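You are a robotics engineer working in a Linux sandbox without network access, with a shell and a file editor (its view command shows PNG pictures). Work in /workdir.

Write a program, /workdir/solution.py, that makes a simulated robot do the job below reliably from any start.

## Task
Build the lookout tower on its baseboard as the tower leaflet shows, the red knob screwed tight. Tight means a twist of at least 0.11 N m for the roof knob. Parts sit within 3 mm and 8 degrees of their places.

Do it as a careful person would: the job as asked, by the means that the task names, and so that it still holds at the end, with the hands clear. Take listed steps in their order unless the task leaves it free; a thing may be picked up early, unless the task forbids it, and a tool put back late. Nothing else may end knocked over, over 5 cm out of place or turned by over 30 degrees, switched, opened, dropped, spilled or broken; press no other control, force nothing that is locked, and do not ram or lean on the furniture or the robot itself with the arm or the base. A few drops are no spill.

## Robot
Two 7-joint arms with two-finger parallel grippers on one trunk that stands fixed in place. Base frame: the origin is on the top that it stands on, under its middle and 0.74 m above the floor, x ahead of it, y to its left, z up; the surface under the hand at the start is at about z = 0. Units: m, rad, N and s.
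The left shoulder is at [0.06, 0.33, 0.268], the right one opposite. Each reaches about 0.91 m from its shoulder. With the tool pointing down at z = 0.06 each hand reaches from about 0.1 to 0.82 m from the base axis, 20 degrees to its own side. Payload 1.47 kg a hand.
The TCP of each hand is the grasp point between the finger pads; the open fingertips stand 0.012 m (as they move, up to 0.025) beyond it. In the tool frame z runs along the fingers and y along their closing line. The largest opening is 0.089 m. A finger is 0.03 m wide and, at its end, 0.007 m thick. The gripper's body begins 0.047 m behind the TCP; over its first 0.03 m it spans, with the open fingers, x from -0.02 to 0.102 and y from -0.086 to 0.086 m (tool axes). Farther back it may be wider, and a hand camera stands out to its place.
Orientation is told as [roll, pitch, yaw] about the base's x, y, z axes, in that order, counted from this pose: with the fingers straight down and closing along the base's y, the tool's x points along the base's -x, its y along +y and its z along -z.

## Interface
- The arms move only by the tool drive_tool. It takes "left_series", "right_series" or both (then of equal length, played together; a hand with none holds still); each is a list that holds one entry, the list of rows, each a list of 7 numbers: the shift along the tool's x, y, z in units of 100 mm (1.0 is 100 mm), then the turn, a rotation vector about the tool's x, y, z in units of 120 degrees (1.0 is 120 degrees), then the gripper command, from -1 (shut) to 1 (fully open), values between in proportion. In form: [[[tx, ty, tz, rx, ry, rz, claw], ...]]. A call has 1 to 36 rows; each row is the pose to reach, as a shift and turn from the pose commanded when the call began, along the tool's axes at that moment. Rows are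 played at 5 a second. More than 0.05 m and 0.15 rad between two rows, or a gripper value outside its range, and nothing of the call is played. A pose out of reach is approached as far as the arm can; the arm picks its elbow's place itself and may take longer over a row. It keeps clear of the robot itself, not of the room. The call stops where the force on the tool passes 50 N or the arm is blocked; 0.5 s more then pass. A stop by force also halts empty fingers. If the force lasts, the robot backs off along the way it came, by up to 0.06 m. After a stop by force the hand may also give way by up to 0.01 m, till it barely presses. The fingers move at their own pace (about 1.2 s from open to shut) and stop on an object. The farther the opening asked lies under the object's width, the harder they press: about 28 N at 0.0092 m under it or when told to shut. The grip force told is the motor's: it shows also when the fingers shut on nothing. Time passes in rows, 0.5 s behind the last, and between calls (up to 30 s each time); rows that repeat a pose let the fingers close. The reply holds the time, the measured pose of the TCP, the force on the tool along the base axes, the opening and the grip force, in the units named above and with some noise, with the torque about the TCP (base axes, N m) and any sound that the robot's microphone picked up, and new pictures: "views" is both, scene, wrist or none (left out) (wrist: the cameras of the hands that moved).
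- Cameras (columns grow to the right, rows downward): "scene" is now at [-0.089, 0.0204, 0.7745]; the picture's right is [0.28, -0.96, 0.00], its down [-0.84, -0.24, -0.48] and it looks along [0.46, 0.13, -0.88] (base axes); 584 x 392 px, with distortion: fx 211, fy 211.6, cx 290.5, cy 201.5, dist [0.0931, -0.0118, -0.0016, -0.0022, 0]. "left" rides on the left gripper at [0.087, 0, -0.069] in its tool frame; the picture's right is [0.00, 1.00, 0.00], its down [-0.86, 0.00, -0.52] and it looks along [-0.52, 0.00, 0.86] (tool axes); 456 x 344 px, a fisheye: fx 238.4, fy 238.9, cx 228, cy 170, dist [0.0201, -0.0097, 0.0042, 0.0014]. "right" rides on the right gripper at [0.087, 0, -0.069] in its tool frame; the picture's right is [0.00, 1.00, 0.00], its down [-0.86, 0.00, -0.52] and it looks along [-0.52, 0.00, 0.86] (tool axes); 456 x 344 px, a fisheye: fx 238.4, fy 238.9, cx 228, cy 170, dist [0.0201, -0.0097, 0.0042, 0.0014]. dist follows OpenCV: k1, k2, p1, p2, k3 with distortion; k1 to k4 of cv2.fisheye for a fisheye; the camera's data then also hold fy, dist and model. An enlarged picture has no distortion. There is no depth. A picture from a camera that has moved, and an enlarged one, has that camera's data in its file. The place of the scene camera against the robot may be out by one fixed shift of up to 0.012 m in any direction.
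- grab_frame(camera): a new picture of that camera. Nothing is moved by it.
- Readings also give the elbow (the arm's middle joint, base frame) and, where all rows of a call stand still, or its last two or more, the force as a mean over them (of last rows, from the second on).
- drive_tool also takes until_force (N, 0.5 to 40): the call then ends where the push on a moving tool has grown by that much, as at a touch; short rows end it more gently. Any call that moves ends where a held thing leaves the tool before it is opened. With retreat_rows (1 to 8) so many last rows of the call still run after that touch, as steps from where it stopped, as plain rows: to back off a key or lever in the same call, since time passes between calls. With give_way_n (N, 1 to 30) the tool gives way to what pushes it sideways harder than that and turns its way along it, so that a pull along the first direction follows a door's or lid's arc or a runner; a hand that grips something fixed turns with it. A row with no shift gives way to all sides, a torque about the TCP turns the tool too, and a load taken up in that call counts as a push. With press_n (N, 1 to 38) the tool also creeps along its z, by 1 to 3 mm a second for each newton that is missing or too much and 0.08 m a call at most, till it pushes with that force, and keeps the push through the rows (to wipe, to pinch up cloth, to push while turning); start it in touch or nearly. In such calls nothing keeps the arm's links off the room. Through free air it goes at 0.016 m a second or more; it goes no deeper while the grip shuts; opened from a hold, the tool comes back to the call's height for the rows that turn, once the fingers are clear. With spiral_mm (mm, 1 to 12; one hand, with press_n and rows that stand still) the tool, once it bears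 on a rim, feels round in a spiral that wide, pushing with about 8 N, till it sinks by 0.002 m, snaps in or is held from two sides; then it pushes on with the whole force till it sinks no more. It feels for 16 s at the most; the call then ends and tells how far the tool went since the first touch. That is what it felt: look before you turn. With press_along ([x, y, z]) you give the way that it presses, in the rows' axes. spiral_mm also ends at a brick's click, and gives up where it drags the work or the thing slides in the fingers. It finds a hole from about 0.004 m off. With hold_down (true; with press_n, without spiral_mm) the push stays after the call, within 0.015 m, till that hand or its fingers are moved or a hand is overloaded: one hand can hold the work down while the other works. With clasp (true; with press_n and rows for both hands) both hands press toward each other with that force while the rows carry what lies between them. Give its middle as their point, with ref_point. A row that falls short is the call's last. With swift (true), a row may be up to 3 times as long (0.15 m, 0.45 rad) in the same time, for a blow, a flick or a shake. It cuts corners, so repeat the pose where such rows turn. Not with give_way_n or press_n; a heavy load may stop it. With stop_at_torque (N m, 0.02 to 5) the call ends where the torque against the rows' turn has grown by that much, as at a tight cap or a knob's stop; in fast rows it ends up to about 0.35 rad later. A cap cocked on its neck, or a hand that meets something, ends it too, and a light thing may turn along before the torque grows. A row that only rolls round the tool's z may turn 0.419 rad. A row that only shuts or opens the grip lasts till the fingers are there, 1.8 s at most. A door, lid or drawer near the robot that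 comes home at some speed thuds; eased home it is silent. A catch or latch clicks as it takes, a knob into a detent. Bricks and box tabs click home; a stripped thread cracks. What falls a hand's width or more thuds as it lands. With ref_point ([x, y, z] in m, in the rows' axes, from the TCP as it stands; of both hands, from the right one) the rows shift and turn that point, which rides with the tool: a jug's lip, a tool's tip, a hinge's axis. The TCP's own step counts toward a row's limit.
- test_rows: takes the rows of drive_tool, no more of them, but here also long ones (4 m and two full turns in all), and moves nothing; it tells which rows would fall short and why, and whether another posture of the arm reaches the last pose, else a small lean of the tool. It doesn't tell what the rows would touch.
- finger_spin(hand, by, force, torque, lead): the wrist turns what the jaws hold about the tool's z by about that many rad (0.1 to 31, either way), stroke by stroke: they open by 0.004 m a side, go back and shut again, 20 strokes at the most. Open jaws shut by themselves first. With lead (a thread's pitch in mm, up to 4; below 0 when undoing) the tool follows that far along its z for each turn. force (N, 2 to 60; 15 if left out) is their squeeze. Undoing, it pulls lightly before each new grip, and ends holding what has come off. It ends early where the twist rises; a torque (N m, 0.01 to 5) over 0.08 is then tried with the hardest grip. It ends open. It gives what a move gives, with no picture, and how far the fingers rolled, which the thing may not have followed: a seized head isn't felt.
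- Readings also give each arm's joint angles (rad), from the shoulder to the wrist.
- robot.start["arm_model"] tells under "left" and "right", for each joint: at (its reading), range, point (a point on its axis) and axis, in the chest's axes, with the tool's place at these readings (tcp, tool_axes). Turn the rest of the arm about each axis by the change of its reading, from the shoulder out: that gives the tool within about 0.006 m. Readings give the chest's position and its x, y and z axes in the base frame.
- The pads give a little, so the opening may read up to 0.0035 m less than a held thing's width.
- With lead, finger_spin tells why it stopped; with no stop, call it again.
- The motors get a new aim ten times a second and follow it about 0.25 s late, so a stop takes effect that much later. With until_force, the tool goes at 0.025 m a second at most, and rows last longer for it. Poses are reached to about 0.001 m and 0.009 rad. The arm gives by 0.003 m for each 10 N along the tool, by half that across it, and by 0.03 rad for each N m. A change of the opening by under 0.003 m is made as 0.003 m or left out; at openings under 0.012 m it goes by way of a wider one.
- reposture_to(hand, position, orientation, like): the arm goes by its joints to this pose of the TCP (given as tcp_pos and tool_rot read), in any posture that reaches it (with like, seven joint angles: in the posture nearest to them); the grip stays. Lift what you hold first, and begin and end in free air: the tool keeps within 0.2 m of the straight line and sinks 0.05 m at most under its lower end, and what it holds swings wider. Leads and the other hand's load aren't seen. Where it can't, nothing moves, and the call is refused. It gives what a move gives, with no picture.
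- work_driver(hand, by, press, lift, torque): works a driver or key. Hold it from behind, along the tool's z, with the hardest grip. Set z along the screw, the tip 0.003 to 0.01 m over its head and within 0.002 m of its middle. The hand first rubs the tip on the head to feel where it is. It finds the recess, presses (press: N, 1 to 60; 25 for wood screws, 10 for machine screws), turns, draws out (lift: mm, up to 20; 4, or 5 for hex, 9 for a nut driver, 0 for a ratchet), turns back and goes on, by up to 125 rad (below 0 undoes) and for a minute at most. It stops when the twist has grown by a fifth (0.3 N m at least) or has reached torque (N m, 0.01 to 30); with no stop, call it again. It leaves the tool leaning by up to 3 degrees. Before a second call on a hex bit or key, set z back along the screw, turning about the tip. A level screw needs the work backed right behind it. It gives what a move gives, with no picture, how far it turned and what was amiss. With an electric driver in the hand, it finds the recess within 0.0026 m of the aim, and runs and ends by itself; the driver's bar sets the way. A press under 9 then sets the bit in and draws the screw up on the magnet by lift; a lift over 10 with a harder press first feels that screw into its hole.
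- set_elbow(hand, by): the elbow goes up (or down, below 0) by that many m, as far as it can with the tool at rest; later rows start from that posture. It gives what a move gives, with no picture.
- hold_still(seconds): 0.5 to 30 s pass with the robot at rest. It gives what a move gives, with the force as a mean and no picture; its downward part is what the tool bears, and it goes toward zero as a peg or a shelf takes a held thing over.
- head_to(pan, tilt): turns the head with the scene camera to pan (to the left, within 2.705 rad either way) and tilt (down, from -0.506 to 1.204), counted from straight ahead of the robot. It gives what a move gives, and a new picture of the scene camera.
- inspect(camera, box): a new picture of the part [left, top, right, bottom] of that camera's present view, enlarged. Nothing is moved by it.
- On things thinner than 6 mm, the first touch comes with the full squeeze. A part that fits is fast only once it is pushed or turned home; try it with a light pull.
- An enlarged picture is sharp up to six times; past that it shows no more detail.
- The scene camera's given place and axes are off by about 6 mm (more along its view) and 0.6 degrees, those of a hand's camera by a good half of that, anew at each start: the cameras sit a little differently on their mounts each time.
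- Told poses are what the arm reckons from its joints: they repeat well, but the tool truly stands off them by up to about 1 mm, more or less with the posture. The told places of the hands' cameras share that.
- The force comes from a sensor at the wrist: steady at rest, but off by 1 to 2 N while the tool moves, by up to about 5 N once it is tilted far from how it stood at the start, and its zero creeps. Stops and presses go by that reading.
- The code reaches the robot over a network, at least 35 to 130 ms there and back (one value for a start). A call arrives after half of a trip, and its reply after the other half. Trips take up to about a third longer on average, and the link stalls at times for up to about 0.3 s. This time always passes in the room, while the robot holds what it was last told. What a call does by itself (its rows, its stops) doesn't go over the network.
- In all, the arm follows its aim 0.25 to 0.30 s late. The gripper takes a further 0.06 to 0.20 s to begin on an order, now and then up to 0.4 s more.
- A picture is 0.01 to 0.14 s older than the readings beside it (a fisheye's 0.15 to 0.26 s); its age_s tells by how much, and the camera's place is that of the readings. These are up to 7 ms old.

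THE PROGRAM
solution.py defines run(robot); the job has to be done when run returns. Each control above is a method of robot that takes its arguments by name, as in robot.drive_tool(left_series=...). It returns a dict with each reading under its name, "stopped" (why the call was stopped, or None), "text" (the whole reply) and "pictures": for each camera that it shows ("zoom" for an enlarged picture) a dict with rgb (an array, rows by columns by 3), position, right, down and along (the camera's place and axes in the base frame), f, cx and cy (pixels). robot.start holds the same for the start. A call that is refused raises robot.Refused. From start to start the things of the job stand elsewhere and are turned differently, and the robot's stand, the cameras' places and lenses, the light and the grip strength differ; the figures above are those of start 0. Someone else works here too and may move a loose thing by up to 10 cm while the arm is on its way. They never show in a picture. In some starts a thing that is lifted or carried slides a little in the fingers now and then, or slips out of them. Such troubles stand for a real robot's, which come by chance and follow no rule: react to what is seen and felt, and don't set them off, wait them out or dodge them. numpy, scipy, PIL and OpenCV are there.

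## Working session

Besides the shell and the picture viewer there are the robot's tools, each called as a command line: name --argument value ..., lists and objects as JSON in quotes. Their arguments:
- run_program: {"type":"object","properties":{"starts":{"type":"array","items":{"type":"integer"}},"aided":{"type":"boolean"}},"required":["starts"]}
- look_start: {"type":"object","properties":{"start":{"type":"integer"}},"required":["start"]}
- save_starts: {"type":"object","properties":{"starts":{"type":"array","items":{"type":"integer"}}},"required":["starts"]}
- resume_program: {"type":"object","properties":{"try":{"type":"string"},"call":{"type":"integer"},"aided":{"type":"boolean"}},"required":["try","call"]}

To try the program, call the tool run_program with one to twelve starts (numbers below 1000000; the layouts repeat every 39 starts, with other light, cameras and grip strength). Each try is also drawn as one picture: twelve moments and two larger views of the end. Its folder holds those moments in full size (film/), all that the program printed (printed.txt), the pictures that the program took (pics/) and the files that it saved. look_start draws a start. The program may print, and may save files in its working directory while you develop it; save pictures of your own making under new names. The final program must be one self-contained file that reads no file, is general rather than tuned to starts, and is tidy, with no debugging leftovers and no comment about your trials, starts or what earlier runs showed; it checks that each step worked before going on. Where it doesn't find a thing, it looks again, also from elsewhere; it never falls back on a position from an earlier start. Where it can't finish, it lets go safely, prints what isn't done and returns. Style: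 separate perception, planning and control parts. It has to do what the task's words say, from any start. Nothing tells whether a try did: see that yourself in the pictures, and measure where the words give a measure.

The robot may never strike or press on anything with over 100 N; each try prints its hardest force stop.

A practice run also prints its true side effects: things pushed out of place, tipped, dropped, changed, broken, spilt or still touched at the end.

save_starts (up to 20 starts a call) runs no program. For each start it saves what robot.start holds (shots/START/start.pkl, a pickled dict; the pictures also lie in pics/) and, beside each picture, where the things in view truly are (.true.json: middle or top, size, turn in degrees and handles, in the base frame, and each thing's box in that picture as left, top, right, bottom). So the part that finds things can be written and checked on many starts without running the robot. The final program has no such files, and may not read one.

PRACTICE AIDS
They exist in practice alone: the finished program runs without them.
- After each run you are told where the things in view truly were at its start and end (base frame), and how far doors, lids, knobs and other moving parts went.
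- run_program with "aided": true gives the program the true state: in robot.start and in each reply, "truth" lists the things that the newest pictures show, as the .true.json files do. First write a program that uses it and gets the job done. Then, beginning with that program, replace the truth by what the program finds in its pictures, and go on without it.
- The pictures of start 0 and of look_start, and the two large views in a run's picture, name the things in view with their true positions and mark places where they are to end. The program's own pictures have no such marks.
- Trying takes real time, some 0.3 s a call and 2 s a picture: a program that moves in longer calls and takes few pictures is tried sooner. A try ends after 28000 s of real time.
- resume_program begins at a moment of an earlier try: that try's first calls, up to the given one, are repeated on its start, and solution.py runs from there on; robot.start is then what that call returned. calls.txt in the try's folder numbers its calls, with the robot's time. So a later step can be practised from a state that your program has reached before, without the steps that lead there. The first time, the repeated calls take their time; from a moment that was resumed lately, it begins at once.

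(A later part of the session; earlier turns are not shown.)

View /tmp/m0.png

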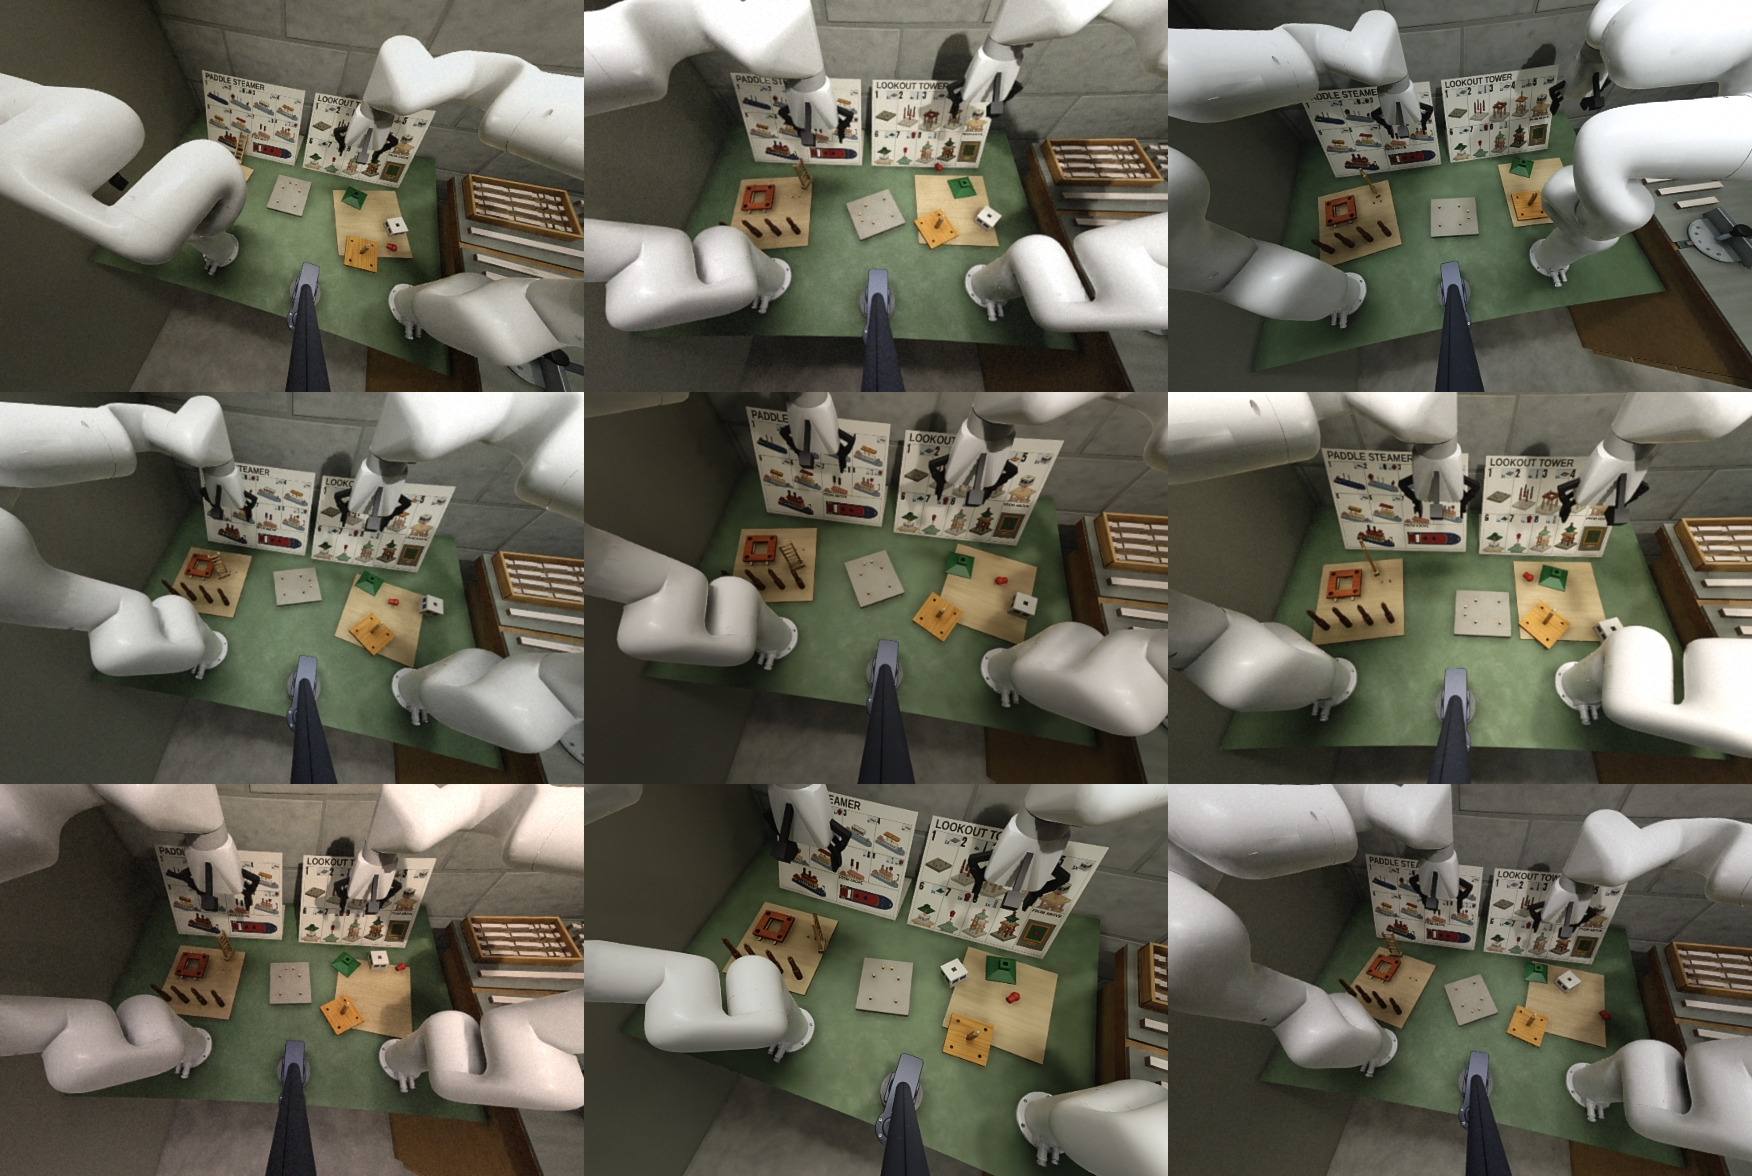

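```bash
cd /workdir; cat > tools_show.py <<'E'
import json,pickle
def things(s):
    out={}
    for c in ('scene','left','right'):
        T=json.load(open(f'shots/{s}/pics/000_{c}.true.json'))['things']
        for t in T:
            out[(t['name'],tuple(t['centre']))]=t
    return list(out.values())
if __name__=='__main__':
  for n in ['toy ladder','roof knob','lookout room','tower platform','tower roof','brace frame','tower baseboard','trestle board','lookout board','tower leaflet']:
    print(n)
    for s in range(39):
        for t in things(s):
            if t['name']==n: print('  ',s,*t['centre'],t['yaw'],t['tilt'],*t['foot_top_z'],end=' |')
        if s%2: print()
    print()
  print({t['name'] for s in range(39) for t in things(s)})
E
python3 tools_show.py
```

```text
toy ladder
   0 0.5 0.423 0.051 -98.0 49 0.0 0.102 |   1 0.405 0.274 0.077 152.0 0 0.009 0.144 |
   2 0.409 0.241 0.077 26.0 0 0.009 0.144 |   3 0.346 0.371 0.077 128.0 0 0.009 0.144 |
   4 0.299 0.328 0.077 125.0 0 0.009 0.144 |   5 0.417 0.278 0.077 -150.0 0 0.009 0.144 |
   6 0.411 0.27 0.077 158.0 0 0.009 0.144 |   7 0.331 0.357 0.077 19.0 0 0.009 0.144 |
   8 0.427 0.382 0.077 93.0 0 0.009 0.144 |   9 0.436 0.21 0.077 -23.0 0 0.009 0.144 |
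   10 0.097 0.577 0.007 69.0 92 -0.004 0.019 |   11 0.194 0.258 0.077 102.0 0 0.009 0.144 |
   12 0.197 0.174 0.007 168.0 92 -0.004 0.019 |   13 0.424 0.333 0.077 -32.0 0 0.009 0.144 |
   14 0.147 0.369 0.068 -83.0 0 0.0 0.135 |   15 0.292 0.234 0.077 -152.0 0 0.009 0.144 |
   16 0.484 0.163 0.042 -90.0 60 0.0 0.083 |   17 0.232 0.223 0.077 -31.0 0 0.009 0.144 |
   18 0.298 0.462 0.077 -111.0 0 0.009 0.144 |   19 0.353 0.394 0.077 96.0 0 0.009 0.144 |
   20 0.279 0.375 0.077 87.0 0 0.009 0.144 |   21 0.511 0.386 0.07 157.0 38 0.0 0.139 |
   22 0.403 0.237 0.077 159.0 0 0.009 0.144 |   23 0.472 0.459 0.077 -75.0 0 0.009 0.144 |
   24 0.33 0.343 0.077 -173.0 0 0.009 0.144 |   25 0.363 0.311 0.007 -165.0 92 -0.004 0.019 |
   26 0.41 0.383 0.077 12.0 0 0.009 0.144 |   27 0.313 0.461 0.077 -21.0 0 0.009 0.144 |
   28 0.367 0.368 0.077 -33.0 0 0.009 0.144 |   29 0.403 0.358 0.077 147.0 0 0.009 0.144 |
   30 0.221 0.186 0.077 -54.0 0 0.009 0.144 |   31 0.43 0.19 0.077 79.0 0 0.009 0.144 |
   32 0.394 0.338 0.077 42.0 0 0.009 0.144 |   33 0.11 0.552 0.007 66.0 92 -0.004 0.019 |
   34 0.269 0.472 0.077 81.0 0 0.009 0.144 |   35 0.441 0.289 0.077 14.0 0 0.009 0.144 |
   36 0.464 0.353 0.077 -96.0 0 0.009 0.144 |   37 0.238 0.572 0.007 160.0 92 -0.004 0.019 |
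   38 0.349 0.339 0.077 28.0 0 0.009 0.144 |
roof knob
   0 0.231 -0.266 0.021 78.0 81 0.006 0.037 |   1 0.498 -0.23 0.016 -21.0 130 -0.005 0.038 |
   2 0.19 -0.415 0.021 38.0 81 0.006 0.037 |   3 0.345 -0.277 0.021 83.0 81 0.006 0.037 |
   4 0.337 -0.329 0.021 -74.0 81 0.006 0.037 |   5 0.394 -0.231 0.021 41.0 81 0.006 0.037 |
   6 0.391 -0.378 0.021 119.0 81 0.006 0.037 |   7 0.344 -0.219 0.021 140.0 81 0.006 0.037 |
   8 0.288 -0.398 0.021 31.0 81 0.006 0.037 |   9 0.339 -0.366 0.021 -108.0 79 0.001 0.041 |
   10 0.349 -0.138 0.021 -11.0 81 0.006 0.037 |   11 0.3 -0.44 0.021 21.0 81 0.006 0.037 |
   12 0.336 -0.392 0.021 98.0 81 0.006 0.037 |   13 0.453 -0.331 0.018 -65.0 55 -0.007 0.042 |
   14 0.315 -0.34 0.021 87.0 81 0.006 0.037 |   15 0.463 -0.438 0.012 22.0 82 -0.008 0.032 |
   16 0.374 -0.505 0.021 -167.0 81 0.006 0.037 |   17 0.27 -0.357 0.021 140.0 81 0.006 0.037 |
   18 0.411 -0.231 0.021 38.0 81 0.006 0.037 |   19 0.338 -0.246 0.021 -12.0 81 0.006 0.037 |
   20 0.343 -0.327 0.021 -116.0 81 0.006 0.037 |   21 0.477 -0.309 0.012 147.0 79 -0.008 0.032 |
   22 0.389 -0.281 0.021 91.0 81 0.006 0.037 |   23 0.225 -0.307 0.021 -44.0 79 0.005 0.037 |
   24 0.333 -0.306 0.021 128.0 81 0.006 0.037 |   25 0.418 -0.292 0.015 -29.0 106 -0.004 0.034 |
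   26 0.448 -0.339 0.021 60.0 82 0.001 0.041 |   27 0.444 -0.131 0.012 37.0 82 -0.005 0.03 |
   28 0.347 -0.244 0.021 -72.0 81 0.006 0.037 |   29 0.507 -0.304 0.012 178.0 79 -0.008 0.032 |
   30 0.22 -0.478 0.021 76.0 81 0.006 0.037 |   31 0.336 -0.37 0.021 -130.0 81 0.006 0.037 |
   32 0.154 -0.295 0.012 118.0 82 -0.008 0.032 |   33 0.395 -0.075 0.021 -89.0 81 0.006 0.037 |
   34 0.348 -0.362 0.017 -124.0 180 0.0 0.033 |   35 0.412 -0.251 0.021 -13.0 81 0.006 0.037 |
   36 0.435 -0.206 0.021 122.0 81 0.006 0.037 |   37 0.439 -0.32 0.021 -122.0 81 0.006 0.037 |
   38 0.223 -0.287 0.021 52.0 81 0.006 0.037 |
lookout room
   0 0.309 -0.27 0.031 26.0 0 0.009 0.053 |   1 0.274 -0.364 0.031 47.0 0 0.009 0.053 |
   2 0.222 -0.486 0.031 179.0 0 0.009 0.053 |   3 0.346 -0.396 0.029 176.0 14 0.0 0.058 |
   4 0.254 -0.38 0.031 165.0 0 0.009 0.053 |   5 0.207 -0.436 0.031 -73.0 0 0.009 0.053 |
   6 0.41 -0.294 0.031 -85.0 0 0.009 0.053 |   7 0.361 -0.047 0.028 43.0 10 0.0 0.057 |
   8 0.394 -0.281 0.031 -47.0 0 0.009 0.053 |   9 0.288 -0.444 0.031 162.0 0 0.009 0.053 |
   10 0.397 -0.224 0.031 -98.0 0 0.009 0.053 |   11 0.174 -0.446 0.029 -158.0 12 0.0 0.059 |
   12 0.208 -0.379 0.031 156.0 0 0.009 0.053 |   13 0.318 -0.319 0.031 135.0 0 0.009 0.053 |
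   14 0.245 -0.31 0.031 14.0 0 0.009 0.053 |   15 0.176 -0.495 0.031 89.0 0 0.009 0.053 |
   16 0.437 -0.433 0.031 -172.0 0 0.009 0.053 |   17 0.241 -0.487 0.029 107.0 11 0.0 0.058 |
   18 0.221 -0.348 0.031 -69.0 0 0.009 0.053 |   19 0.177 -0.349 0.031 -123.0 0 0.009 0.053 |
   20 0.436 -0.337 0.031 -37.0 0 0.009 0.053 |   21 0.177 -0.248 0.031 171.0 0 0.009 0.053 |
   22 0.179 -0.367 0.031 80.0 0 0.009 0.053 |   23 0.231 -0.153 0.031 9.0 0 0.009 0.053 |
   24 0.255 -0.362 0.031 -165.0 0 0.009 0.053 |   25 0.232 -0.243 0.031 13.0 0 0.009 0.053 |
   26 0.357 -0.317 0.031 54.0 0 0.009 0.053 |   27 0.356 -0.343 0.031 -34.0 0 0.009 0.053 |
   28 0.219 -0.242 0.031 -86.0 0 0.009 0.053 |   29 0.173 -0.123 0.03 -122.0 13 0.0 0.06 |
   30 0.437 -0.443 0.031 -148.0 0 0.009 0.053 |   31 0.31 -0.445 0.031 -166.0 0 0.009 0.053 |
   32 0.312 -0.368 0.031 -115.0 0 0.009 0.053 |   33 0.214 -0.269 0.031 -100.0 0 0.009 0.053 |
   34 0.366 -0.245 0.031 -151.0 0 0.009 0.053 |   35 0.289 -0.309 0.031 -52.0 0 0.009 0.053 |
   36 0.233 -0.328 0.031 -67.0 0 0.009 0.053 |   37 0.307 -0.399 0.031 122.0 0 0.009 0.053 |
   38 0.428 -0.187 0.031 122.0 0 0.009 0.053 |
tower platform
   0 0.181 -0.165 0.061 -178.0 0 0.009 0.113 |   1 0.239 -0.195 0.061 28.0 0 0.009 0.113 |
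   2 0.254 -0.323 0.061 -92.0 0 0.009 0.113 |   3 0.214 -0.204 0.061 139.0 0 0.009 0.113 |
   4 0.185 -0.138 0.06 -29.0 7 0.0 0.12 |   5 0.232 -0.261 0.061 45.0 0 0.009 0.113 |
   6 0.195 -0.156 0.061 31.0 0 0.009 0.113 |   7 0.183 -0.127 0.059 90.0 8 0.0 0.119 |
   8 0.211 -0.15 0.061 74.0 0 0.009 0.113 |   9 0.19 -0.234 0.06 50.0 6 0.0 0.121 |
   10 0.231 -0.254 0.061 77.0 0 0.009 0.113 |   11 0.249 -0.263 0.061 -143.0 0 0.009 0.113 |
   12 0.184 -0.212 0.06 -157.0 7 0.0 0.12 |   13 0.194 -0.127 0.061 134.0 0 0.009 0.113 |
   14 0.185 -0.152 0.061 30.0 0 0.009 0.113 |   15 0.212 -0.362 0.061 77.0 0 0.009 0.113 |
   16 0.213 -0.406 0.061 37.0 0 0.009 0.113 |   17 0.187 -0.228 0.061 96.0 0 0.009 0.113 |
   18 0.189 -0.196 0.061 -97.0 0 0.009 0.113 |   19 0.195 -0.202 0.061 43.0 0 0.009 0.113 |
   20 0.199 -0.184 0.061 -160.0 0 0.009 0.113 |   21 0.195 -0.139 0.061 -171.0 0 0.009 0.113 |
   22 0.26 -0.173 0.061 -173.0 0 0.009 0.113 |   23 0.392 -0.262 0.061 97.0 0 0.009 0.113 |
   24 0.205 -0.161 0.061 88.0 0 0.009 0.113 |   25 0.275 -0.03 0.061 -91.0 0 0.009 0.113 |
   26 0.39 -0.161 0.061 -8.0 0 0.009 0.113 |   27 0.25 -0.185 0.061 80.0 0 0.009 0.113 |
   28 0.182 -0.096 0.061 -127.0 0 0.009 0.113 |   29 0.321 -0.091 0.061 160.0 0 0.009 0.113 |
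   30 0.218 -0.307 0.061 25.0 0 0.009 0.113 |   31 0.24 -0.275 0.061 -26.0 0 0.009 0.113 |
   32 0.264 -0.16 0.061 68.0 0 0.009 0.113 |   33 0.182 -0.126 0.061 -37.0 0 0.009 0.113 |
   34 0.186 -0.161 0.061 -28.0 0 0.009 0.113 |   35 0.182 -0.164 0.061 -14.0 0 0.009 0.113 |
   36 0.178 -0.173 0.061 -130.0 0 0.009 0.113 |   37 0.205 -0.203 0.061 12.0 0 0.009 0.113 |
   38 0.261 -0.095 0.061 20.0 0 0.009 0.113 |
tower roof
   0 0.408 -0.113 0.027 -15.0 0 0.009 0.045 |   1 0.409 -0.307 0.027 -167.0 0 0.009 0.045 |
   2 0.43 -0.348 0.027 -119.0 0 0.009 0.045 |   3 0.417 -0.193 0.027 -115.0 0 0.009 0.045 |
   4 0.384 -0.205 0.027 -9.0 0 0.009 0.045 |   5 0.399 -0.315 0.027 72.0 0 0.009 0.045 |
   6 0.4 -0.18 0.027 49.0 0 0.009 0.045 |   7 0.429 -0.176 0.027 8.0 0 0.009 0.045 |
   8 0.433 -0.177 0.027 179.0 0 0.009 0.045 |   9 0.408 -0.186 0.025 93.0 9 0.0 0.05 |
   10 0.37 -0.033 0.027 171.0 0 0.009 0.045 |   11 0.427 -0.499 0.027 -157.0 0 0.009 0.045 |
   12 0.34 -0.194 0.027 -176.0 0 0.009 0.045 |   13 0.344 -0.144 0.027 -106.0 0 0.009 0.045 |
   14 0.363 -0.181 0.027 -59.0 0 0.009 0.045 |   15 0.368 -0.274 0.027 160.0 0 0.009 0.045 |
   16 0.356 -0.282 0.027 87.0 0 0.009 0.045 |   17 0.386 -0.229 0.026 21.0 8 0.0 0.052 |
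   18 0.34 -0.087 0.027 39.0 0 0.009 0.045 |   19 0.377 -0.128 0.027 -98.0 0 0.009 0.045 |
   20 0.441 -0.139 0.027 173.0 0 0.009 0.045 |   21 0.411 -0.184 0.027 88.0 0 0.009 0.045 |
   22 0.405 -0.173 0.027 41.0 0 0.009 0.045 |   23 0.346 -0.122 0.027 -114.0 0 0.009 0.045 |
   24 0.364 -0.155 0.027 18.0 0 0.009 0.045 |   25 0.393 -0.12 0.027 -108.0 0 0.009 0.045 |
   26 0.2 -0.345 0.027 -102.0 10 0.0 0.053 |   27 0.238 -0.387 0.027 48.0 0 0.009 0.045 |
   28 0.427 -0.185 0.027 -32.0 0 0.009 0.045 |   29 0.331 -0.255 0.027 168.0 0 0.009 0.045 |
   30 0.445 -0.288 0.027 -91.0 0 0.009 0.045 |   31 0.42 -0.242 0.027 -178.0 0 0.009 0.045 |
   32 0.196 -0.355 0.026 -163.0 9 0.0 0.052 |   33 0.386 -0.147 0.027 -102.0 0 0.009 0.045 |
   34 0.393 -0.096 0.027 76.0 0 0.009 0.045 |   35 0.185 -0.381 0.026 4.0 10 0.0 0.052 |
   36 0.393 -0.127 0.027 86.0 0 0.009 0.045 |   37 0.403 -0.156 0.027 14.0 0 0.009 0.045 |
   38 0.426 -0.076 0.027 93.0 0 0.009 0.045 |
brace frame
   0 0.371 0.532 0.022 -99.0 0 0.017 0.027 |   1 0.337 0.432 0.022 -84.0 0 0.017 0.027 |
   2 0.348 0.359 0.022 -82.0 0 0.017 0.027 |   3 0.37 0.467 0.022 -89.0 0 0.017 0.027 |
   4 0.345 0.463 0.022 -80.0 0 0.017 0.027 |   5 0.357 0.359 0.022 -82.0 0 0.017 0.027 |
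   6 0.356 0.397 0.022 -93.0 0 0.017 0.027 |   7 0.345 0.526 0.022 -88.0 0 0.017 0.027 |
   8 0.354 0.407 0.022 -102.0 0 0.017 0.027 |   9 0.37 0.337 0.022 -93.0 0 0.017 0.027 |
   10 0.381 0.532 0.022 -88.0 0 0.017 0.027 |   11 0.385 0.33 0.022 -94.0 0 0.017 0.027 |
   12 0.372 0.435 0.022 -93.0 0 0.017 0.027 |   13 0.378 0.457 0.022 -104.0 0 0.017 0.027 |
   14 0.387 0.467 0.022 -90.0 0 0.017 0.027 |   15 0.355 0.319 0.022 -95.0 0 0.017 0.027 |
   16 0.335 0.295 0.022 -90.0 0 0.017 0.027 |   17 0.319 0.339 0.022 -90.0 0 0.017 0.027 |
   18 0.397 0.48 0.022 -93.0 0 0.017 0.027 |   19 0.335 0.481 0.022 -70.0 0 0.017 0.027 |
   20 0.364 0.491 0.022 -81.0 0 0.017 0.027 |   21 0.364 0.507 0.022 -86.0 0 0.017 0.027 |
   22 0.341 0.415 0.022 -98.0 0 0.017 0.027 |   23 0.388 0.57 0.022 -89.0 0 0.017 0.027 |
   24 0.347 0.47 0.022 -75.0 0 0.017 0.027 |   25 0.321 0.576 0.022 -76.0 0 0.017 0.027 |
   26 0.328 0.508 0.022 -93.0 0 0.017 0.027 |   27 0.344 0.378 0.022 -98.0 0 0.017 0.027 |
   28 0.345 0.458 0.022 -91.0 0 0.017 0.027 |   29 0.374 0.49 0.022 -92.0 0 0.017 0.027 |
   30 0.325 0.35 0.022 -94.0 0 0.017 0.027 |   31 0.381 0.329 0.022 -100.0 0 0.017 0.027 |
   32 0.322 0.46 0.022 -84.0 0 0.017 0.027 |   33 0.386 0.518 0.022 -92.0 0 0.017 0.027 |
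   34 0.321 0.564 0.022 -88.0 0 0.017 0.027 |   35 0.371 0.452 0.022 -83.0 0 0.017 0.027 |
   36 0.377 0.441 0.022 -90.0 0 0.017 0.027 |   37 0.344 0.394 0.022 -93.0 0 0.017 0.027 |
   38 0.332 0.502 0.022 -83.0 0 0.017 0.027 |
tower baseboard
   0 0.347 0.149 0.018 90.0 0 0.0 0.035 |   1 0.289 0.015 0.018 -156.0 0 0.0 0.035 |
   2 0.256 -0.04 0.018 -6.0 0 0.0 0.035 |   3 0.351 0.082 0.018 18.0 0 0.0 0.035 |
   4 0.294 0.073 0.018 119.0 0 0.0 0.035 |   5 0.265 -0.077 0.018 178.0 0 0.0 0.035 |
   6 0.307 0.029 0.018 95.0 0 0.0 0.035 |   7 0.266 0.129 0.018 102.0 0 0.0 0.035 |
   8 0.279 0.056 0.018 -61.0 0 0.0 0.035 |   9 0.299 0.022 0.018 137.0 0 0.0 0.035 |
   10 0.343 0.178 0.018 69.0 0 0.0 0.035 |   11 0.302 -0.036 0.018 -136.0 0 0.0 0.035 |
   12 0.272 0.035 0.018 66.0 0 0.0 0.035 |   13 0.286 0.112 0.018 67.0 0 0.0 0.035 |
   14 0.307 0.13 0.018 -108.0 0 0.0 0.035 |   15 0.321 -0.074 0.018 -180.0 0 0.0 0.035 |
   16 0.304 -0.103 0.018 71.0 0 0.0 0.035 |   17 0.259 0.005 0.018 -14.0 0 0.0 0.035 |
   18 0.253 0.151 0.018 26.0 0 0.0 0.035 |   19 0.268 0.098 0.018 59.0 0 0.0 0.035 |
   20 0.259 0.04 0.018 56.0 0 0.0 0.035 |   21 0.348 0.088 0.018 114.0 0 0.0 0.035 |
   22 0.347 0.062 0.018 -169.0 0 0.0 0.035 |   23 0.311 0.177 0.018 179.0 0 0.0 0.035 |
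   24 0.293 0.047 0.018 126.0 0 0.0 0.035 |   25 0.255 0.227 0.018 4.0 0 0.0 0.035 |
   26 0.346 0.07 0.018 7.0 0 0.0 0.035 |   27 0.252 0.079 0.018 95.0 0 0.0 0.035 |
   28 0.29 0.122 0.018 143.0 0 0.0 0.035 |   29 0.324 0.143 0.018 -116.0 0 0.0 0.035 |
   30 0.283 -0.067 0.018 159.0 0 0.0 0.035 |   31 0.328 -0.021 0.018 -2.0 0 0.0 0.035 |
   32 0.313 0.054 0.018 -164.0 0 0.0 0.035 |   33 0.284 0.168 0.018 49.0 0 0.0 0.035 |
   34 0.25 0.209 0.018 179.0 0 0.0 0.035 |   35 0.281 0.077 0.018 -69.0 0 0.0 0.035 |
   36 0.306 0.104 0.018 131.0 0 0.0 0.035 |   37 0.275 0.07 0.018 164.0 0 0.0 0.035 |
   38 0.317 0.087 0.018 -86.0 0 0.0 0.035 |
trestle board
   0 0.314 0.49 0.009 -99.0 0 0.0 0.017 |   1 0.293 0.377 0.009 -84.0 0 0.0 0.017 |
   3 0.32 0.417 0.009 -89.0 0 0.0 0.017 |
   4 0.304 0.404 0.009 -80.0 0 0.0 0.017 |   5 0.314 0.303 0.009 -82.0 0 0.0 0.017 |
   6 0.303 0.35 0.009 -93.0 0 0.0 0.017 |   7 0.297 0.474 0.009 -88.0 0 0.0 0.017 |
   8 0.295 0.369 0.009 -102.0 0 0.0 0.017 |   9 0.317 0.289 0.009 -93.0 0 0.0 0.017 |
   10 0.333 0.48 0.009 -88.0 0 0.0 0.017 |
   12 0.319 0.387 0.009 -93.0 0 0.0 0.017 |   13 0.318 0.42 0.009 -104.0 0 0.0 0.017 |
   14 0.337 0.417 0.009 -90.0 0 0.0 0.017 |   15 0.301 0.274 0.009 -95.0 0 0.0 0.017 |
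   17 0.269 0.288 0.009 -90.0 0 0.0 0.017 |
   18 0.344 0.432 0.009 -93.0 0 0.0 0.017 |
   20 0.322 0.434 0.009 -81.0 0 0.0 0.017 |   21 0.318 0.453 0.009 -86.0 0 0.0 0.017 |
   22 0.284 0.373 0.009 -98.0 0 0.0 0.017 |   23 0.339 0.52 0.009 -89.0 0 0.0 0.017 |
   24 0.312 0.408 0.009 -75.0 0 0.0 0.017 |   25 0.284 0.516 0.009 -76.0 0 0.0 0.017 |
   26 0.275 0.461 0.009 -93.0 0 0.0 0.017 |   27 0.288 0.335 0.009 -98.0 0 0.0 0.017 |
   28 0.294 0.409 0.009 -91.0 0 0.0 0.017 |   29 0.322 0.443 0.009 -92.0 0 0.0 0.017 |

   32 0.277 0.405 0.009 -84.0 0 0.0 0.017 |   33 0.334 0.47 0.009 -92.0 0 0.0 0.017 |
   34 0.273 0.512 0.009 -88.0 0 0.0 0.017 |   35 0.328 0.396 0.009 -83.0 0 0.0 0.017 |
   36 0.327 0.39 0.009 -90.0 0 0.0 0.017 |   37 0.291 0.346 0.009 -93.0 0 0.0 0.017 |
   38 0.288 0.447 0.009 -83.0 0 0.0 0.017 |
lookout board
   0 0.32 -0.181 0.005 -76.0 0 0.0 0.009 |   1 0.325 -0.265 0.005 -90.0 0 0.0 0.009 |
   2 0.316 -0.38 0.005 -92.0 0 0.0 0.009 |   3 0.29 -0.238 0.005 -103.0 0 0.0 0.009 |
   4 0.303 -0.29 0.005 -104.0 0 0.0 0.009 |   5 0.325 -0.319 0.005 -91.0 0 0.0 0.009 |
   6 0.279 -0.269 0.005 -98.0 0 0.0 0.009 |   7 0.335 -0.193 0.005 -93.0 0 0.0 0.009 |
   8 0.335 -0.279 0.005 -96.0 0 0.0 0.009 |   9 0.335 -0.326 0.005 -92.0 0 0.0 0.009 |
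   10 0.329 -0.165 0.005 -81.0 0 0.0 0.009 |   11 0.329 -0.364 0.005 -94.0 0 0.0 0.009 |
   12 0.333 -0.292 0.005 -91.0 0 0.0 0.009 |   13 0.323 -0.213 0.005 -81.0 0 0.0 0.009 |
   15 0.284 -0.382 0.005 -95.0 0 0.0 0.009 |
   16 0.34 -0.393 0.005 -88.0 0 0.0 0.009 |   17 0.3 -0.352 0.005 -101.0 0 0.0 0.009 |
   18 0.283 -0.221 0.005 -79.0 0 0.0 0.009 |   19 0.308 -0.24 0.005 -86.0 0 0.0 0.009 |
   20 0.327 -0.243 0.005 -93.0 0 0.0 0.009 |   21 0.294 -0.198 0.005 -97.0 0 0.0 0.009 |
   22 0.306 -0.268 0.005 -87.0 0 0.0 0.009 |   23 0.316 -0.151 0.005 -73.0 0 0.0 0.009 |
   24 0.284 -0.256 0.005 -97.0 0 0.0 0.009 |   25 0.304 -0.15 0.005 -108.0 0 0.0 0.009 |
   26 0.341 -0.249 0.005 -89.0 0 0.0 0.009 |   27 0.301 -0.272 0.005 -95.0 0 0.0 0.009 |
   28 0.33 -0.172 0.005 -81.0 0 0.0 0.009 |   29 0.315 -0.181 0.005 -95.0 0 0.0 0.009 |

   32 0.344 -0.29 0.005 -91.0 0 0.0 0.009 |   33 0.298 -0.174 0.005 -91.0 0 0.0 0.009 |
   34 0.316 -0.205 0.005 -88.0 0 0.0 0.009 |   35 0.309 -0.25 0.005 -78.0 0 0.0 0.009 |
   36 0.316 -0.22 0.005 -79.0 0 0.0 0.009 |   37 0.332 -0.276 0.005 -90.0 0 0.0 0.009 |
   38 0.334 -0.192 0.005 -95.0 0 0.0 0.009 |
tower leaflet
   0 0.604 -0.075 0.133 -90.0 0 0.0 0.265 |   1 0.604 -0.175 0.133 -90.0 0 0.0 0.265 |
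   2 0.604 -0.275 0.133 -90.0 0 0.0 0.265 |   3 0.597 -0.163 0.133 -89.0 0 0.0 0.265 |
   4 0.585 -0.181 0.133 -90.0 0 0.0 0.265 |   5 0.59 -0.285 0.133 -92.0 0 0.0 0.265 |
   6 0.592 -0.206 0.133 -91.0 0 0.0 0.265 |   7 0.604 -0.075 0.133 -90.0 0 0.0 0.265 |
   8 0.604 -0.175 0.133 -90.0 0 0.0 0.265 |   9 0.604 -0.275 0.133 -90.0 0 0.0 0.265 |
   10 0.604 -0.075 0.133 -90.0 0 0.0 0.265 |   11 0.599 -0.279 0.133 -91.0 0 0.0 0.265 |
   12 0.603 -0.185 0.133 -90.0 0 0.0 0.265 |   13 0.597 -0.118 0.133 -89.0 0 0.0 0.265 |
   14 0.595 -0.164 0.133 -91.0 0 0.0 0.265 |   15 0.58 -0.299 0.133 -91.0 0 0.0 0.265 |
   16 0.604 -0.275 0.133 -90.0 0 0.0 0.265 |   17 0.589 -0.259 0.133 -90.0 0 0.0 0.265 |
   18 0.595 -0.137 0.133 -88.0 0 0.0 0.265 |   19 0.579 -0.184 0.133 -91.0 0 0.0 0.265 |
   20 0.604 -0.125 0.133 -90.0 0 0.0 0.265 |   21 0.588 -0.076 0.133 -89.0 0 0.0 0.265 |
   22 0.587 -0.205 0.133 -88.0 0 0.0 0.265 |   23 0.604 -0.075 0.133 -90.0 0 0.0 0.265 |
   24 0.578 -0.18 0.133 -95.0 0 0.0 0.265 |   25 0.6 -0.075 0.133 -90.0 0 0.0 0.265 |
   26 0.601 -0.206 0.133 -89.0 0 0.0 0.265 |   27 0.581 -0.196 0.133 -86.0 0 0.0 0.265 |
   28 0.604 -0.125 0.133 -90.0 0 0.0 0.265 |   29 0.598 -0.064 0.133 -90.0 0 0.0 0.265 |

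   32 0.604 -0.175 0.133 -90.0 0 0.0 0.265 |   33 0.58 -0.07 0.133 -93.0 0 0.0 0.265 |
   34 0.582 -0.101 0.133 -92.0 0 0.0 0.265 |   35 0.59 -0.166 0.133 -89.0 0 0.0 0.265 |
   36 0.604 -0.175 0.133 -90.0 0 0.0 0.265 |   37 0.598 -0.19 0.133 -89.0 0 0.0 0.265 |
   38 0.604 -0.125 0.133 -90.0 0 0.0 0.265 |
{'tower baseboard', 'tower roof', 'lookout board', 'toy ladder', 'tower leaflet', 'roof knob', 'tower leg', 'long rough log', 'steamer leaflet', 'tower platform', 'brace frame', 'long notched log', 'shortest rough log', 'short rough log', 'lookout room', 'longest rough log', 'trestle board'}
```

```bash
mkdir -p /workdir/dev && cd /workdir/dev && cat > ex_base.py <<'E'
import numpy as np, cv2, pickle, time
from scipy.spatial.transform import Rotation as Rot
R0=np.diag([-1.,1.,-1.])
def rpy2R(r): return Rot.from_euler('xyz',r).as_matrix()@R0
def R2rpy(R): return Rot.from_matrix(R@R0).as_euler('xyz')
class B:
    def __init__(s,robot):
        s.r=robot; s.last=robot.start
        s.p={h:np.array(robot.start[h+'_tcp_pos'],float) for h in('left','right')}
        s.R={h:rpy2R(robot.start[h+'_tool_rot']) for h in('left','right')}
        s.g={h:robot.start[h+'_width']/0.089*2-1 for h in('left','right')}
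        for h in s.g: s.g[h]=min(1,s.g[h])
        s.n=0
    def sync(s,h):
        s.p[h]=np.array(s.last[h+'_tcp_pos'],float); s.R[h]=rpy2R(s.last[h+'_tool_rot'])
    def move(s,h,p=None,R=None,w=None,step=0.04,rstep=0.14,hold=0,**kw):
        p=s.p[h] if p is None else np.array(p,float)
        R=s.R[h] if R is None else R
        g=s.g[h] if w is None else np.clip(w/0.089*2-1,-1,1)
        p0,Ra=s.p[h].copy(),s.R[h].copy()
        rv=Rot.from_matrix(Ra.T@R).as_rotvec()
        n=max(1,int(np.ceil(max(np.linalg.norm(p-p0)/step,np.linalg.norm(rv)/rstep))))
        P=[(p0+(p-p0)*i/n,Ra@Rot.from_rotvec(rv*i/n).as_matrix()) for i in range(1,n+1)]
        P+=[P[-1]]*hold
        while P:
            c,P=P[:20],P[20:]
            rows=[list(s.R[h].T@(q-s.p[h])*10)+list(Rot.from_matrix(s.R[h].T@Q).as_rotvec()/np.radians(120))+[float(g)] for q,Q in c]
            s.last=s.r.drive_tool(**{h+'_series':[[[float(x) for x in r] for r in rows]]},**kw)
            s.g[h]=g
            if s.last['stopped']:
                print('STOP',s.last['stopped']); s.sync(h); return s.last
            s.p[h],s.R[h]=c[-1]
        return s.last
    def save(s,name,pic):
        cv2.imwrite(name+'.png',pic['rgb'][:,:,::-1]); pickle.dump(pic,open(name+'.pkl','wb'))
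    def snap(s,cam,name):
        r=s.r.grab_frame(camera=cam); s.save(name,r['pictures'][cam]); return r['pictures'][cam]
    def zoom(s,cam,box,name):
        r=s.r.inspect(camera=cam,box=[int(b) for b in box]); s.save(name,r['pictures']['zoom']); return r['pictures']['zoom']
E
cat > ex1.py <<'E'
def run(robot):
    b=B(robot)
    r=b.move('right',[0.30,-0.10,0.25],rpy2R([0,-0.45,0]))
    print(r['text']); print(r.keys())
    p=b.snap('right','lf')
    for i,(x,y) in enumerate([(70,60),(170,60),(270,60),(70,150),(170,150),(270,150)]):
        z=b.zoom('right',[x,y,x+132,y+100],f'lf{i}')
    print({k:v for k,v in z.items() if k!='rgb'},z['rgb'].shape)
    r=b.move('right',[0.30,-0.45,0.30],rpy2R([0,0,0]))
    r=robot.head_to(pan=-0.1,tilt=0.8)
    print(r['text'])
    b.save('sc',r['pictures']['scene'])
    z=b.zoom('scene',[220,130,370,260],'sc_z')
    print({k:v for k,v in z.items() if k!='rgb'},z['rgb'].shape)
E
cat ex_base.py ex1.py > ../solution.py
```

```text
(no output)
```

run_program --starts '[0]'

```text
start 0: the program ran to its end; ended at 6 s after 11 calls; force stops 0; side effects: none; picture: runs/003_start0/film.png
truly, at the start (base frame, m): tower baseboard middle [0.347, 0.149, 0.018], turned 90.0 degrees; tower leg middle [0.239, 0.595, 0.067], turned -99.0 degrees; tower leg middle [0.229, 0.534, 0.067], turned -99.0 degrees; tower leg middle [0.22, 0.473, 0.067], turned -99.0 degrees; tower leg middle [0.211, 0.412, 0.067], turned -99.0 degrees; brace frame middle [0.371, 0.532, 0.022], turned -99.0 degrees; tower platform middle [0.181, -0.165, 0.061], turned -178.0 degrees; lookout room middle [0.309, -0.27, 0.031], turned 26.0 degrees; tower roof middle [0.408, -0.113, 0.027], turned -15.0 degrees; toy ladder middle [0.5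, 0.423, 0.051], turned -98.0 degrees; roof knob middle [0.231, -0.266, 0.021], turned 78.0 degrees; tower leaflet middle [0.604, -0.075, 0.133], turned -90.0 degrees; lookout board middle [0.32, -0.181, 0.005], turned -76.0 degrees; trestle board middle [0.314, 0.49, 0.009], turned -99.0 degrees
truly, at the end (base frame, m): tower baseboard middle [0.347, 0.149, 0.018], turned 90.0 degrees; tower leg middle [0.239, 0.595, 0.067], turned -99.0 degrees; tower leg middle [0.229, 0.534, 0.067], turned -99.0 degrees; tower leg middle [0.22, 0.473, 0.067], turned -99.0 degrees; tower leg middle [0.211, 0.412, 0.067], turned -99.0 degrees; brace frame middle [0.371, 0.532, 0.022], turned -99.0 degrees; tower platform middle [0.181, -0.165, 0.061], turned -178.0 degrees; lookout room middle [0.309, -0.27, 0.031], turned 26.0 degrees; tower roof middle [0.408, -0.113, 0.027], turned -15.0 degrees; toy ladder middle [0.5, 0.423, 0.051], turned -98.0 degrees; roof knob middle [0.231, -0.266, 0.021], turned 78.0 degrees; long notched log middle [0.372, -0.549, 0.145], turned -91.0 degrees; long notched log middle [0.407, -0.55, 0.145], turned -91.0 degrees; long rough log middle [0.218, -0.57, 0.137], turned -91.0 degrees; longest rough log middle [0.305, -0.6, 0.137], turned -89.0 degrees; short rough log middle [0.172, -0.55, 0.137], turned -92.0 degrees
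os: [0.1125, 0.619, 0.2589]
left_tool_rot: [0.0, 0.002, -0.002]
left_wrist_force: [0.0, 0.1, 0.0]
left_ft_torque: [-0.01, 0.0, 0.0]
left_width: 0.0887
left_gripper_force: 0.1
left_joint angles: [-1.354, -0.637, -0.028, 2.513, -0.019, 1.267, 1.768]
left_elbow: [0.0301, 0.201, 0.5351]
right_tcp_pos: [0.2996, -0.0999, 0.2495]
right_tool_rot: [0.002, -0.454, -0.002]
right_wrist_force: [-0.1, -0.2, 0.0]
right_ft_torque: [0.03, -0.01, 0.02]
right_width: 0.0887
right_gripper_force: 0.2
right_joint angles: [0.67, -0.752, 0.269, 2.71, -0.216, 0.885, -2.131]
right_elbow: [-0.0771, -0.4209, 0.5169]
right joints allow a turn about the tool's z of: [6.283, -1.571]
chest position: [0.0001, -0.0002, 0.268]
chest axes: [[1.0, -0.0001, 0.0], [0.0001, 1.0, 0.0], [0.0, 0.0, 1.0]]
head pan, tilt: [0.279, 1.068]
dict_keys(['stopped', 'text', 't', 'left_tcp_pos', 'left_tool_rot', 'left_wrist_force', 'left_ft_torque', 'left_width', 'left_gripper_force', 'left_joint angles', 'left_elbow', 'right_tcp_pos', 'right_tool_rot', 'right_wrist_force', 'right_ft_torque', 'right_width', 'right_gripper_force', 'right_joint angles', 'right_elbow', "right joints allow a turn about the tool's z of", 'chest position', 'chest axes', 'head pan, tilt', 'pictures'])
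{'position': array([ 0.1931, -0.0993,  0.2732]), 'right': array([9.0e-04, 1.0e+00, 2.1e-03]), 'down': array([ 0.5422, -0.0023,  0.8403]), 'along': array([ 8.403e-01,  3.000e-04, -5.422e-01]), 'f': 609.7, 'cx': -109.1, 'cy': 129.2, 'age_s': 0.162} (456, 456, 3)
t: 5.8
left_tcp_pos: [0.1124, 0.619, 0.2589]
left_tool_rot: [0.0, 0.002, -0.002]
left_wrist_force: [0.1, 0.0, -0.2]
left_ft_torque: [0.0, 0.01, 0.01]
left_width: 0.0887
left_gripper_force: 0.0
left_joint angles: [-1.354, -0.637, -0.028, 2.513, -0.019, 1.267, 1.77]
left_elbow: [0.0301, 0.201, 0.5351]
right_tcp_pos: [0.2994, -0.4499, 0.2995]
right_tool_rot: [0.001, 0.0, -0.002]
right_wrist_force: [0.3, 0.0, 0.0]
right_ft_torque: [-0.01, 0.04, 0.0]
right_width: 0.0887
right_gripper_force: 0.0
right_joint angles: [0.723, -1.121, -0.684, 2.4, -0.613, 1.721, -2.862]
right_elbow: [-0.1022, -0.5179, 0.4318]
chest position: [0.0001, -0.0002, 0.268]
chest axes: [[1.0, 0.0, 0.0], [0.0, 1.0, 0.0], [0.0, 0.0, 1.0]]
head pan, tilt: [-0.101, 0.801]
{'position': array([-0.0674, -0.0094,  0.797 ]), 'right': array([-0.1004, -0.9949,  0.    ]), 'down': array([-0.714 ,  0.0721, -0.6964]), 'along': array([ 0.6929, -0.0699, -0.7177]), 'f': 642.9, 'cx': 278.1, 'cy': 214.7, 'age_s': 0.037} (391, 584, 3)
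```

```bash
cd /workdir/runs/003_start0; ls -R . | head -60; cat calls.txt; python3 -c "
from PIL import Image
W=Image.new('RGB',(456*3,456*3))
for i in range(6):
    W.paste(Image.open(f'lf{i}.png').rotate(180),(456*(2-i%3),456*(1-i//3)))
W.paste(Image.open('lf.png').rotate(180),(0,912))
W.paste(Image.open('sc_z.png'),(456,912))
W.save('/tmp/m.png')
"
```

```text
.:
calls.txt
film
film.png
lf.pkl
lf.png
lf0.pkl
lf0.png
lf1.pkl
lf1.png
lf2.pkl
lf2.png
lf3.pkl
lf3.png
lf4.pkl
lf4.png
lf5.pkl
lf5.png
pics
printed.txt
sc.pkl
sc.png
sc_z.pkl
sc_z.png
solution.py

./film:
00_0s.png
01_0s.png
02_0s.png
03_6s.png
04_6s.png
05_6s.png
06_6s.png
07_6s.png
08_6s.png
09_6s.png
10_6s.png
11_6s.png

./pics:
000_left.json
000_left.png
000_right.json
000_right.png
000_scene.json
000_scene.png
002_right.json
002_right.png
003_zoom.json
003_zoom.png
004_zoom.json
004_zoom.png
005_zoom.json
005_zoom.png
006_zoom.json
006_zoom.png
007_zoom.json
007_zoom.png
008_zoom.json
1 1.5 s drive_tool
2 1.6 s grab_frame
3 1.6 s inspect
4 1.7 s inspect
5 1.8 s inspect
6 1.8 s inspect
7 1.9 s inspect
8 1.9 s inspect
9 4.5 s drive_tool
10 5.8 s head_to
11 5.9 s inspect
```

View /tmp/m.png

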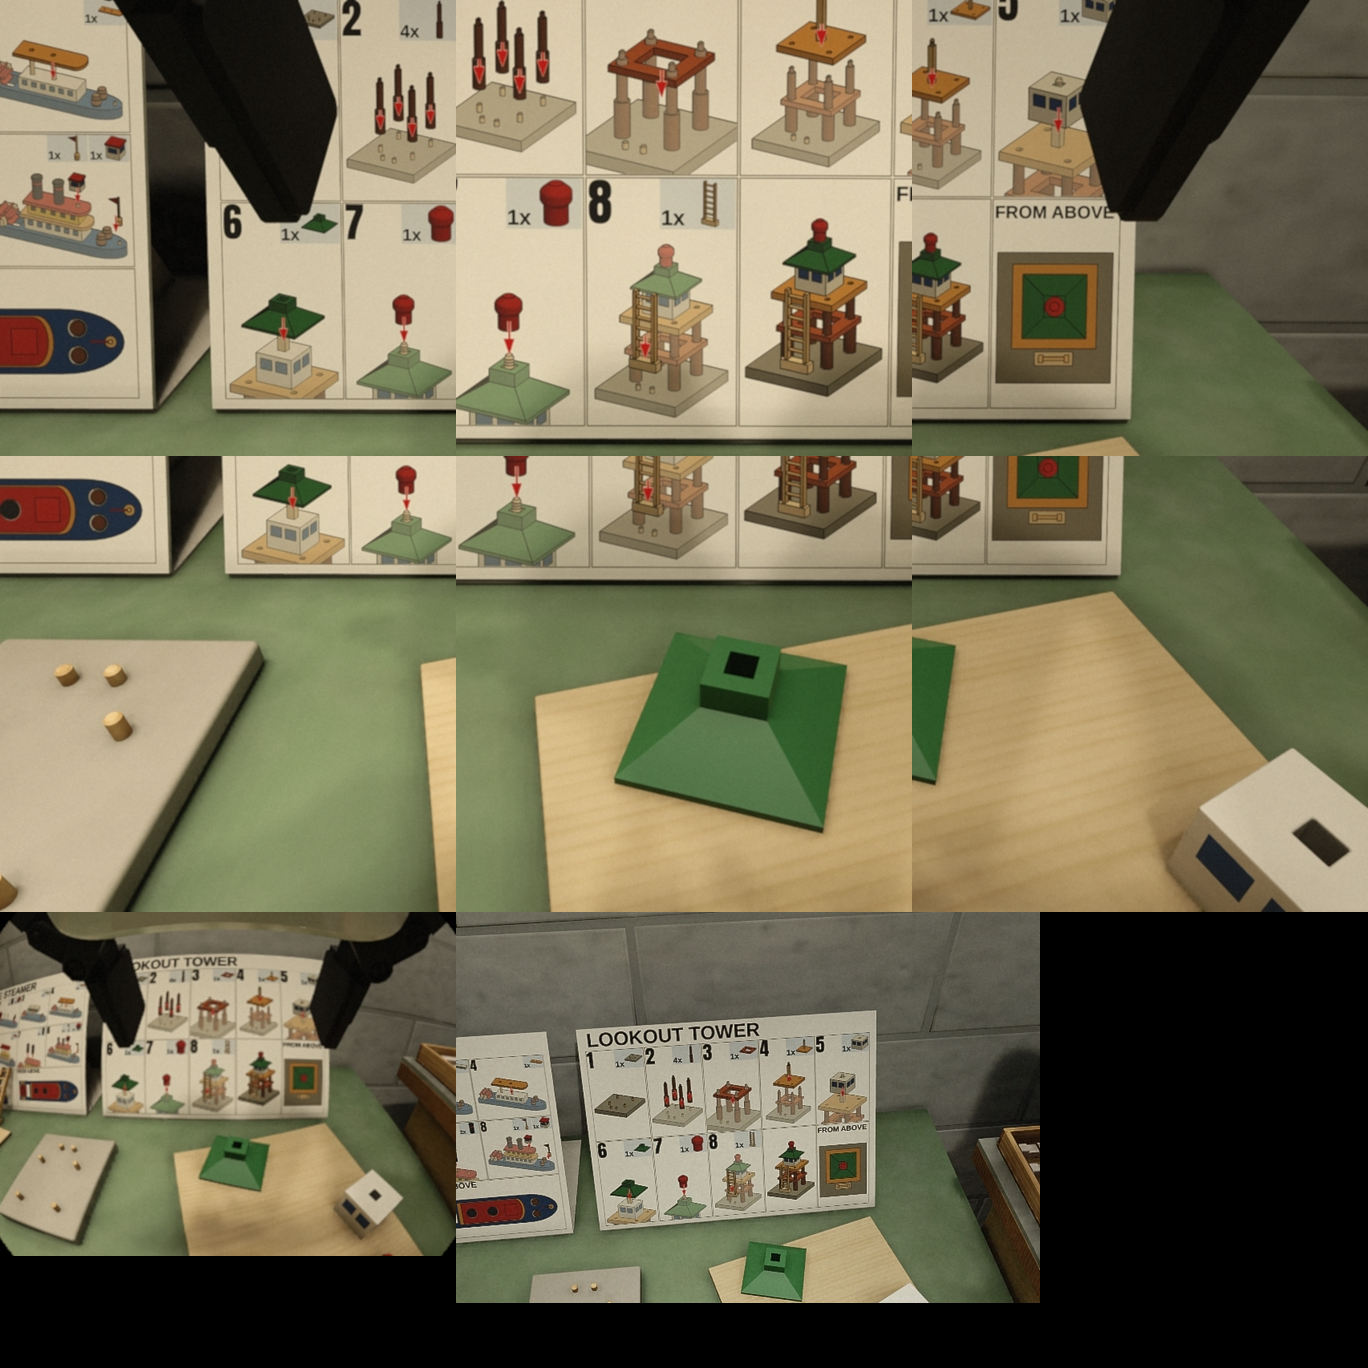

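```bash
cd /workdir/dev && cat >> ex_base.py <<'E'
CAMT=np.array([0.087,0,-0.069])
def proj(pic,P):
    P=np.atleast_2d(P)-pic['position']
    x,y,z=P@pic['right'],P@pic['down'],P@pic['along']
    m=pic.get('model'); fy=pic.get('fy',pic['f'])
    if m=='fisheye':
        r=np.hypot(x,y); th=np.arctan2(r,z); k=pic['dist']
        td=th*(1+k[0]*th**2+k[1]*th**4+k[2]*th**6+k[3]*th**8); s=td/np.maximum(r,1e-9)
        a,b=x*s,y*s
    elif m=='radial':
        k=pic['dist']; a,b=x/z,y/z; r2=a*a+b*b; s=1+k[0]*r2+k[1]*r2**2+k[4]*r2**3
        a,b=a*s+2*k[2]*a*b+k[3]*(r2+2*a*a), b*s+k[2]*(r2+2*b*b)+2*k[3]*a*b
    else: a,b=x/z,y/z
    return np.stack([pic['f']*a+pic['cx'],fy*b+pic['cy']],-1)
def zoomat(b,h,P,rad,name):
    pic=b.r.grab_frame(camera=h)['pictures'][h]
    u=proj(pic,P)[0]; d=np.linalg.norm(np.array(P)-pic['position']); r=max(38,pic['f']*rad/d)
    return b.zoom(h,[max(0,u[0]-r),max(0,u[1]-r),min(456,u[0]+r),min(344,u[1]+r)],name)
def view(b,h,P,yaw,pitch,dist,ang=0.35):
    """put camera so that P is seen ang rad from the tool z, at distance dist"""
    R=rpy2R([0,pitch,yaw]); d=R@np.array([-np.sin(ang),0,np.cos(ang)])
    cam=np.array(P)-d*dist
    b.move(h,cam-R@CAMT,R)
E
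cat > ex2.py <<'E'
def run(robot):
    b=B(robot)
    # leaflet
    r=b.move('right',[0.39,-0.075,0.25],rpy2R([0,-0.75,0]))
    p=b.snap('right','lf')
    for j,y in enumerate([0.07,0,-0.075,-0.15,-0.22]):
        b.move('right',[0.39,y,0.25])
        p=b.snap('right',f'lf_{j}')
        b.zoom('right',[168,140,288,260],f'lfa{j}')
        b.zoom('right',[168,50,288,170],f'lfb{j}')
    b.move('right',[0.33,-0.15,0.28],rpy2R([0,0,0]))
    for n,P,rad in [('plat',[0.181,-0.165,0.05],0.09),('room',[0.309,-0.27,0.031],0.05),('knob',[0.231,-0.266,0.021],0.03),('roof',[0.408,-0.113,0.027],0.065),('base',[0.347,0.149,0.02],0.12)]:
        view(b,'right',P,0,0,0.28,0.15); zoomat(b,'right',P,rad,n+'0')
        view(b,'right',P,-0.9 if n!='base' else 0.6,-0.2,0.30,0.5); zoomat(b,'right',P,rad,n+'1')
    b.move('right',[0.33,-0.25,0.28],rpy2R([0,0,0]))
    for n,P,rad in [('leg',[0.22,0.473,0.067],0.08),('frame',[0.371,0.532,0.022],0.08),('lad',[0.5,0.423,0.051],0.09)]:
        view(b,'left',P,0,0,0.30,0.15); zoomat(b,'left',P,rad,n+'0')
        view(b,'left',P,1.0,-0.2,0.32,0.5); zoomat(b,'left',P,rad,n+'1')
E
cat ex_base.py ex2.py > ../solution.py
```

```text
(no output)
```

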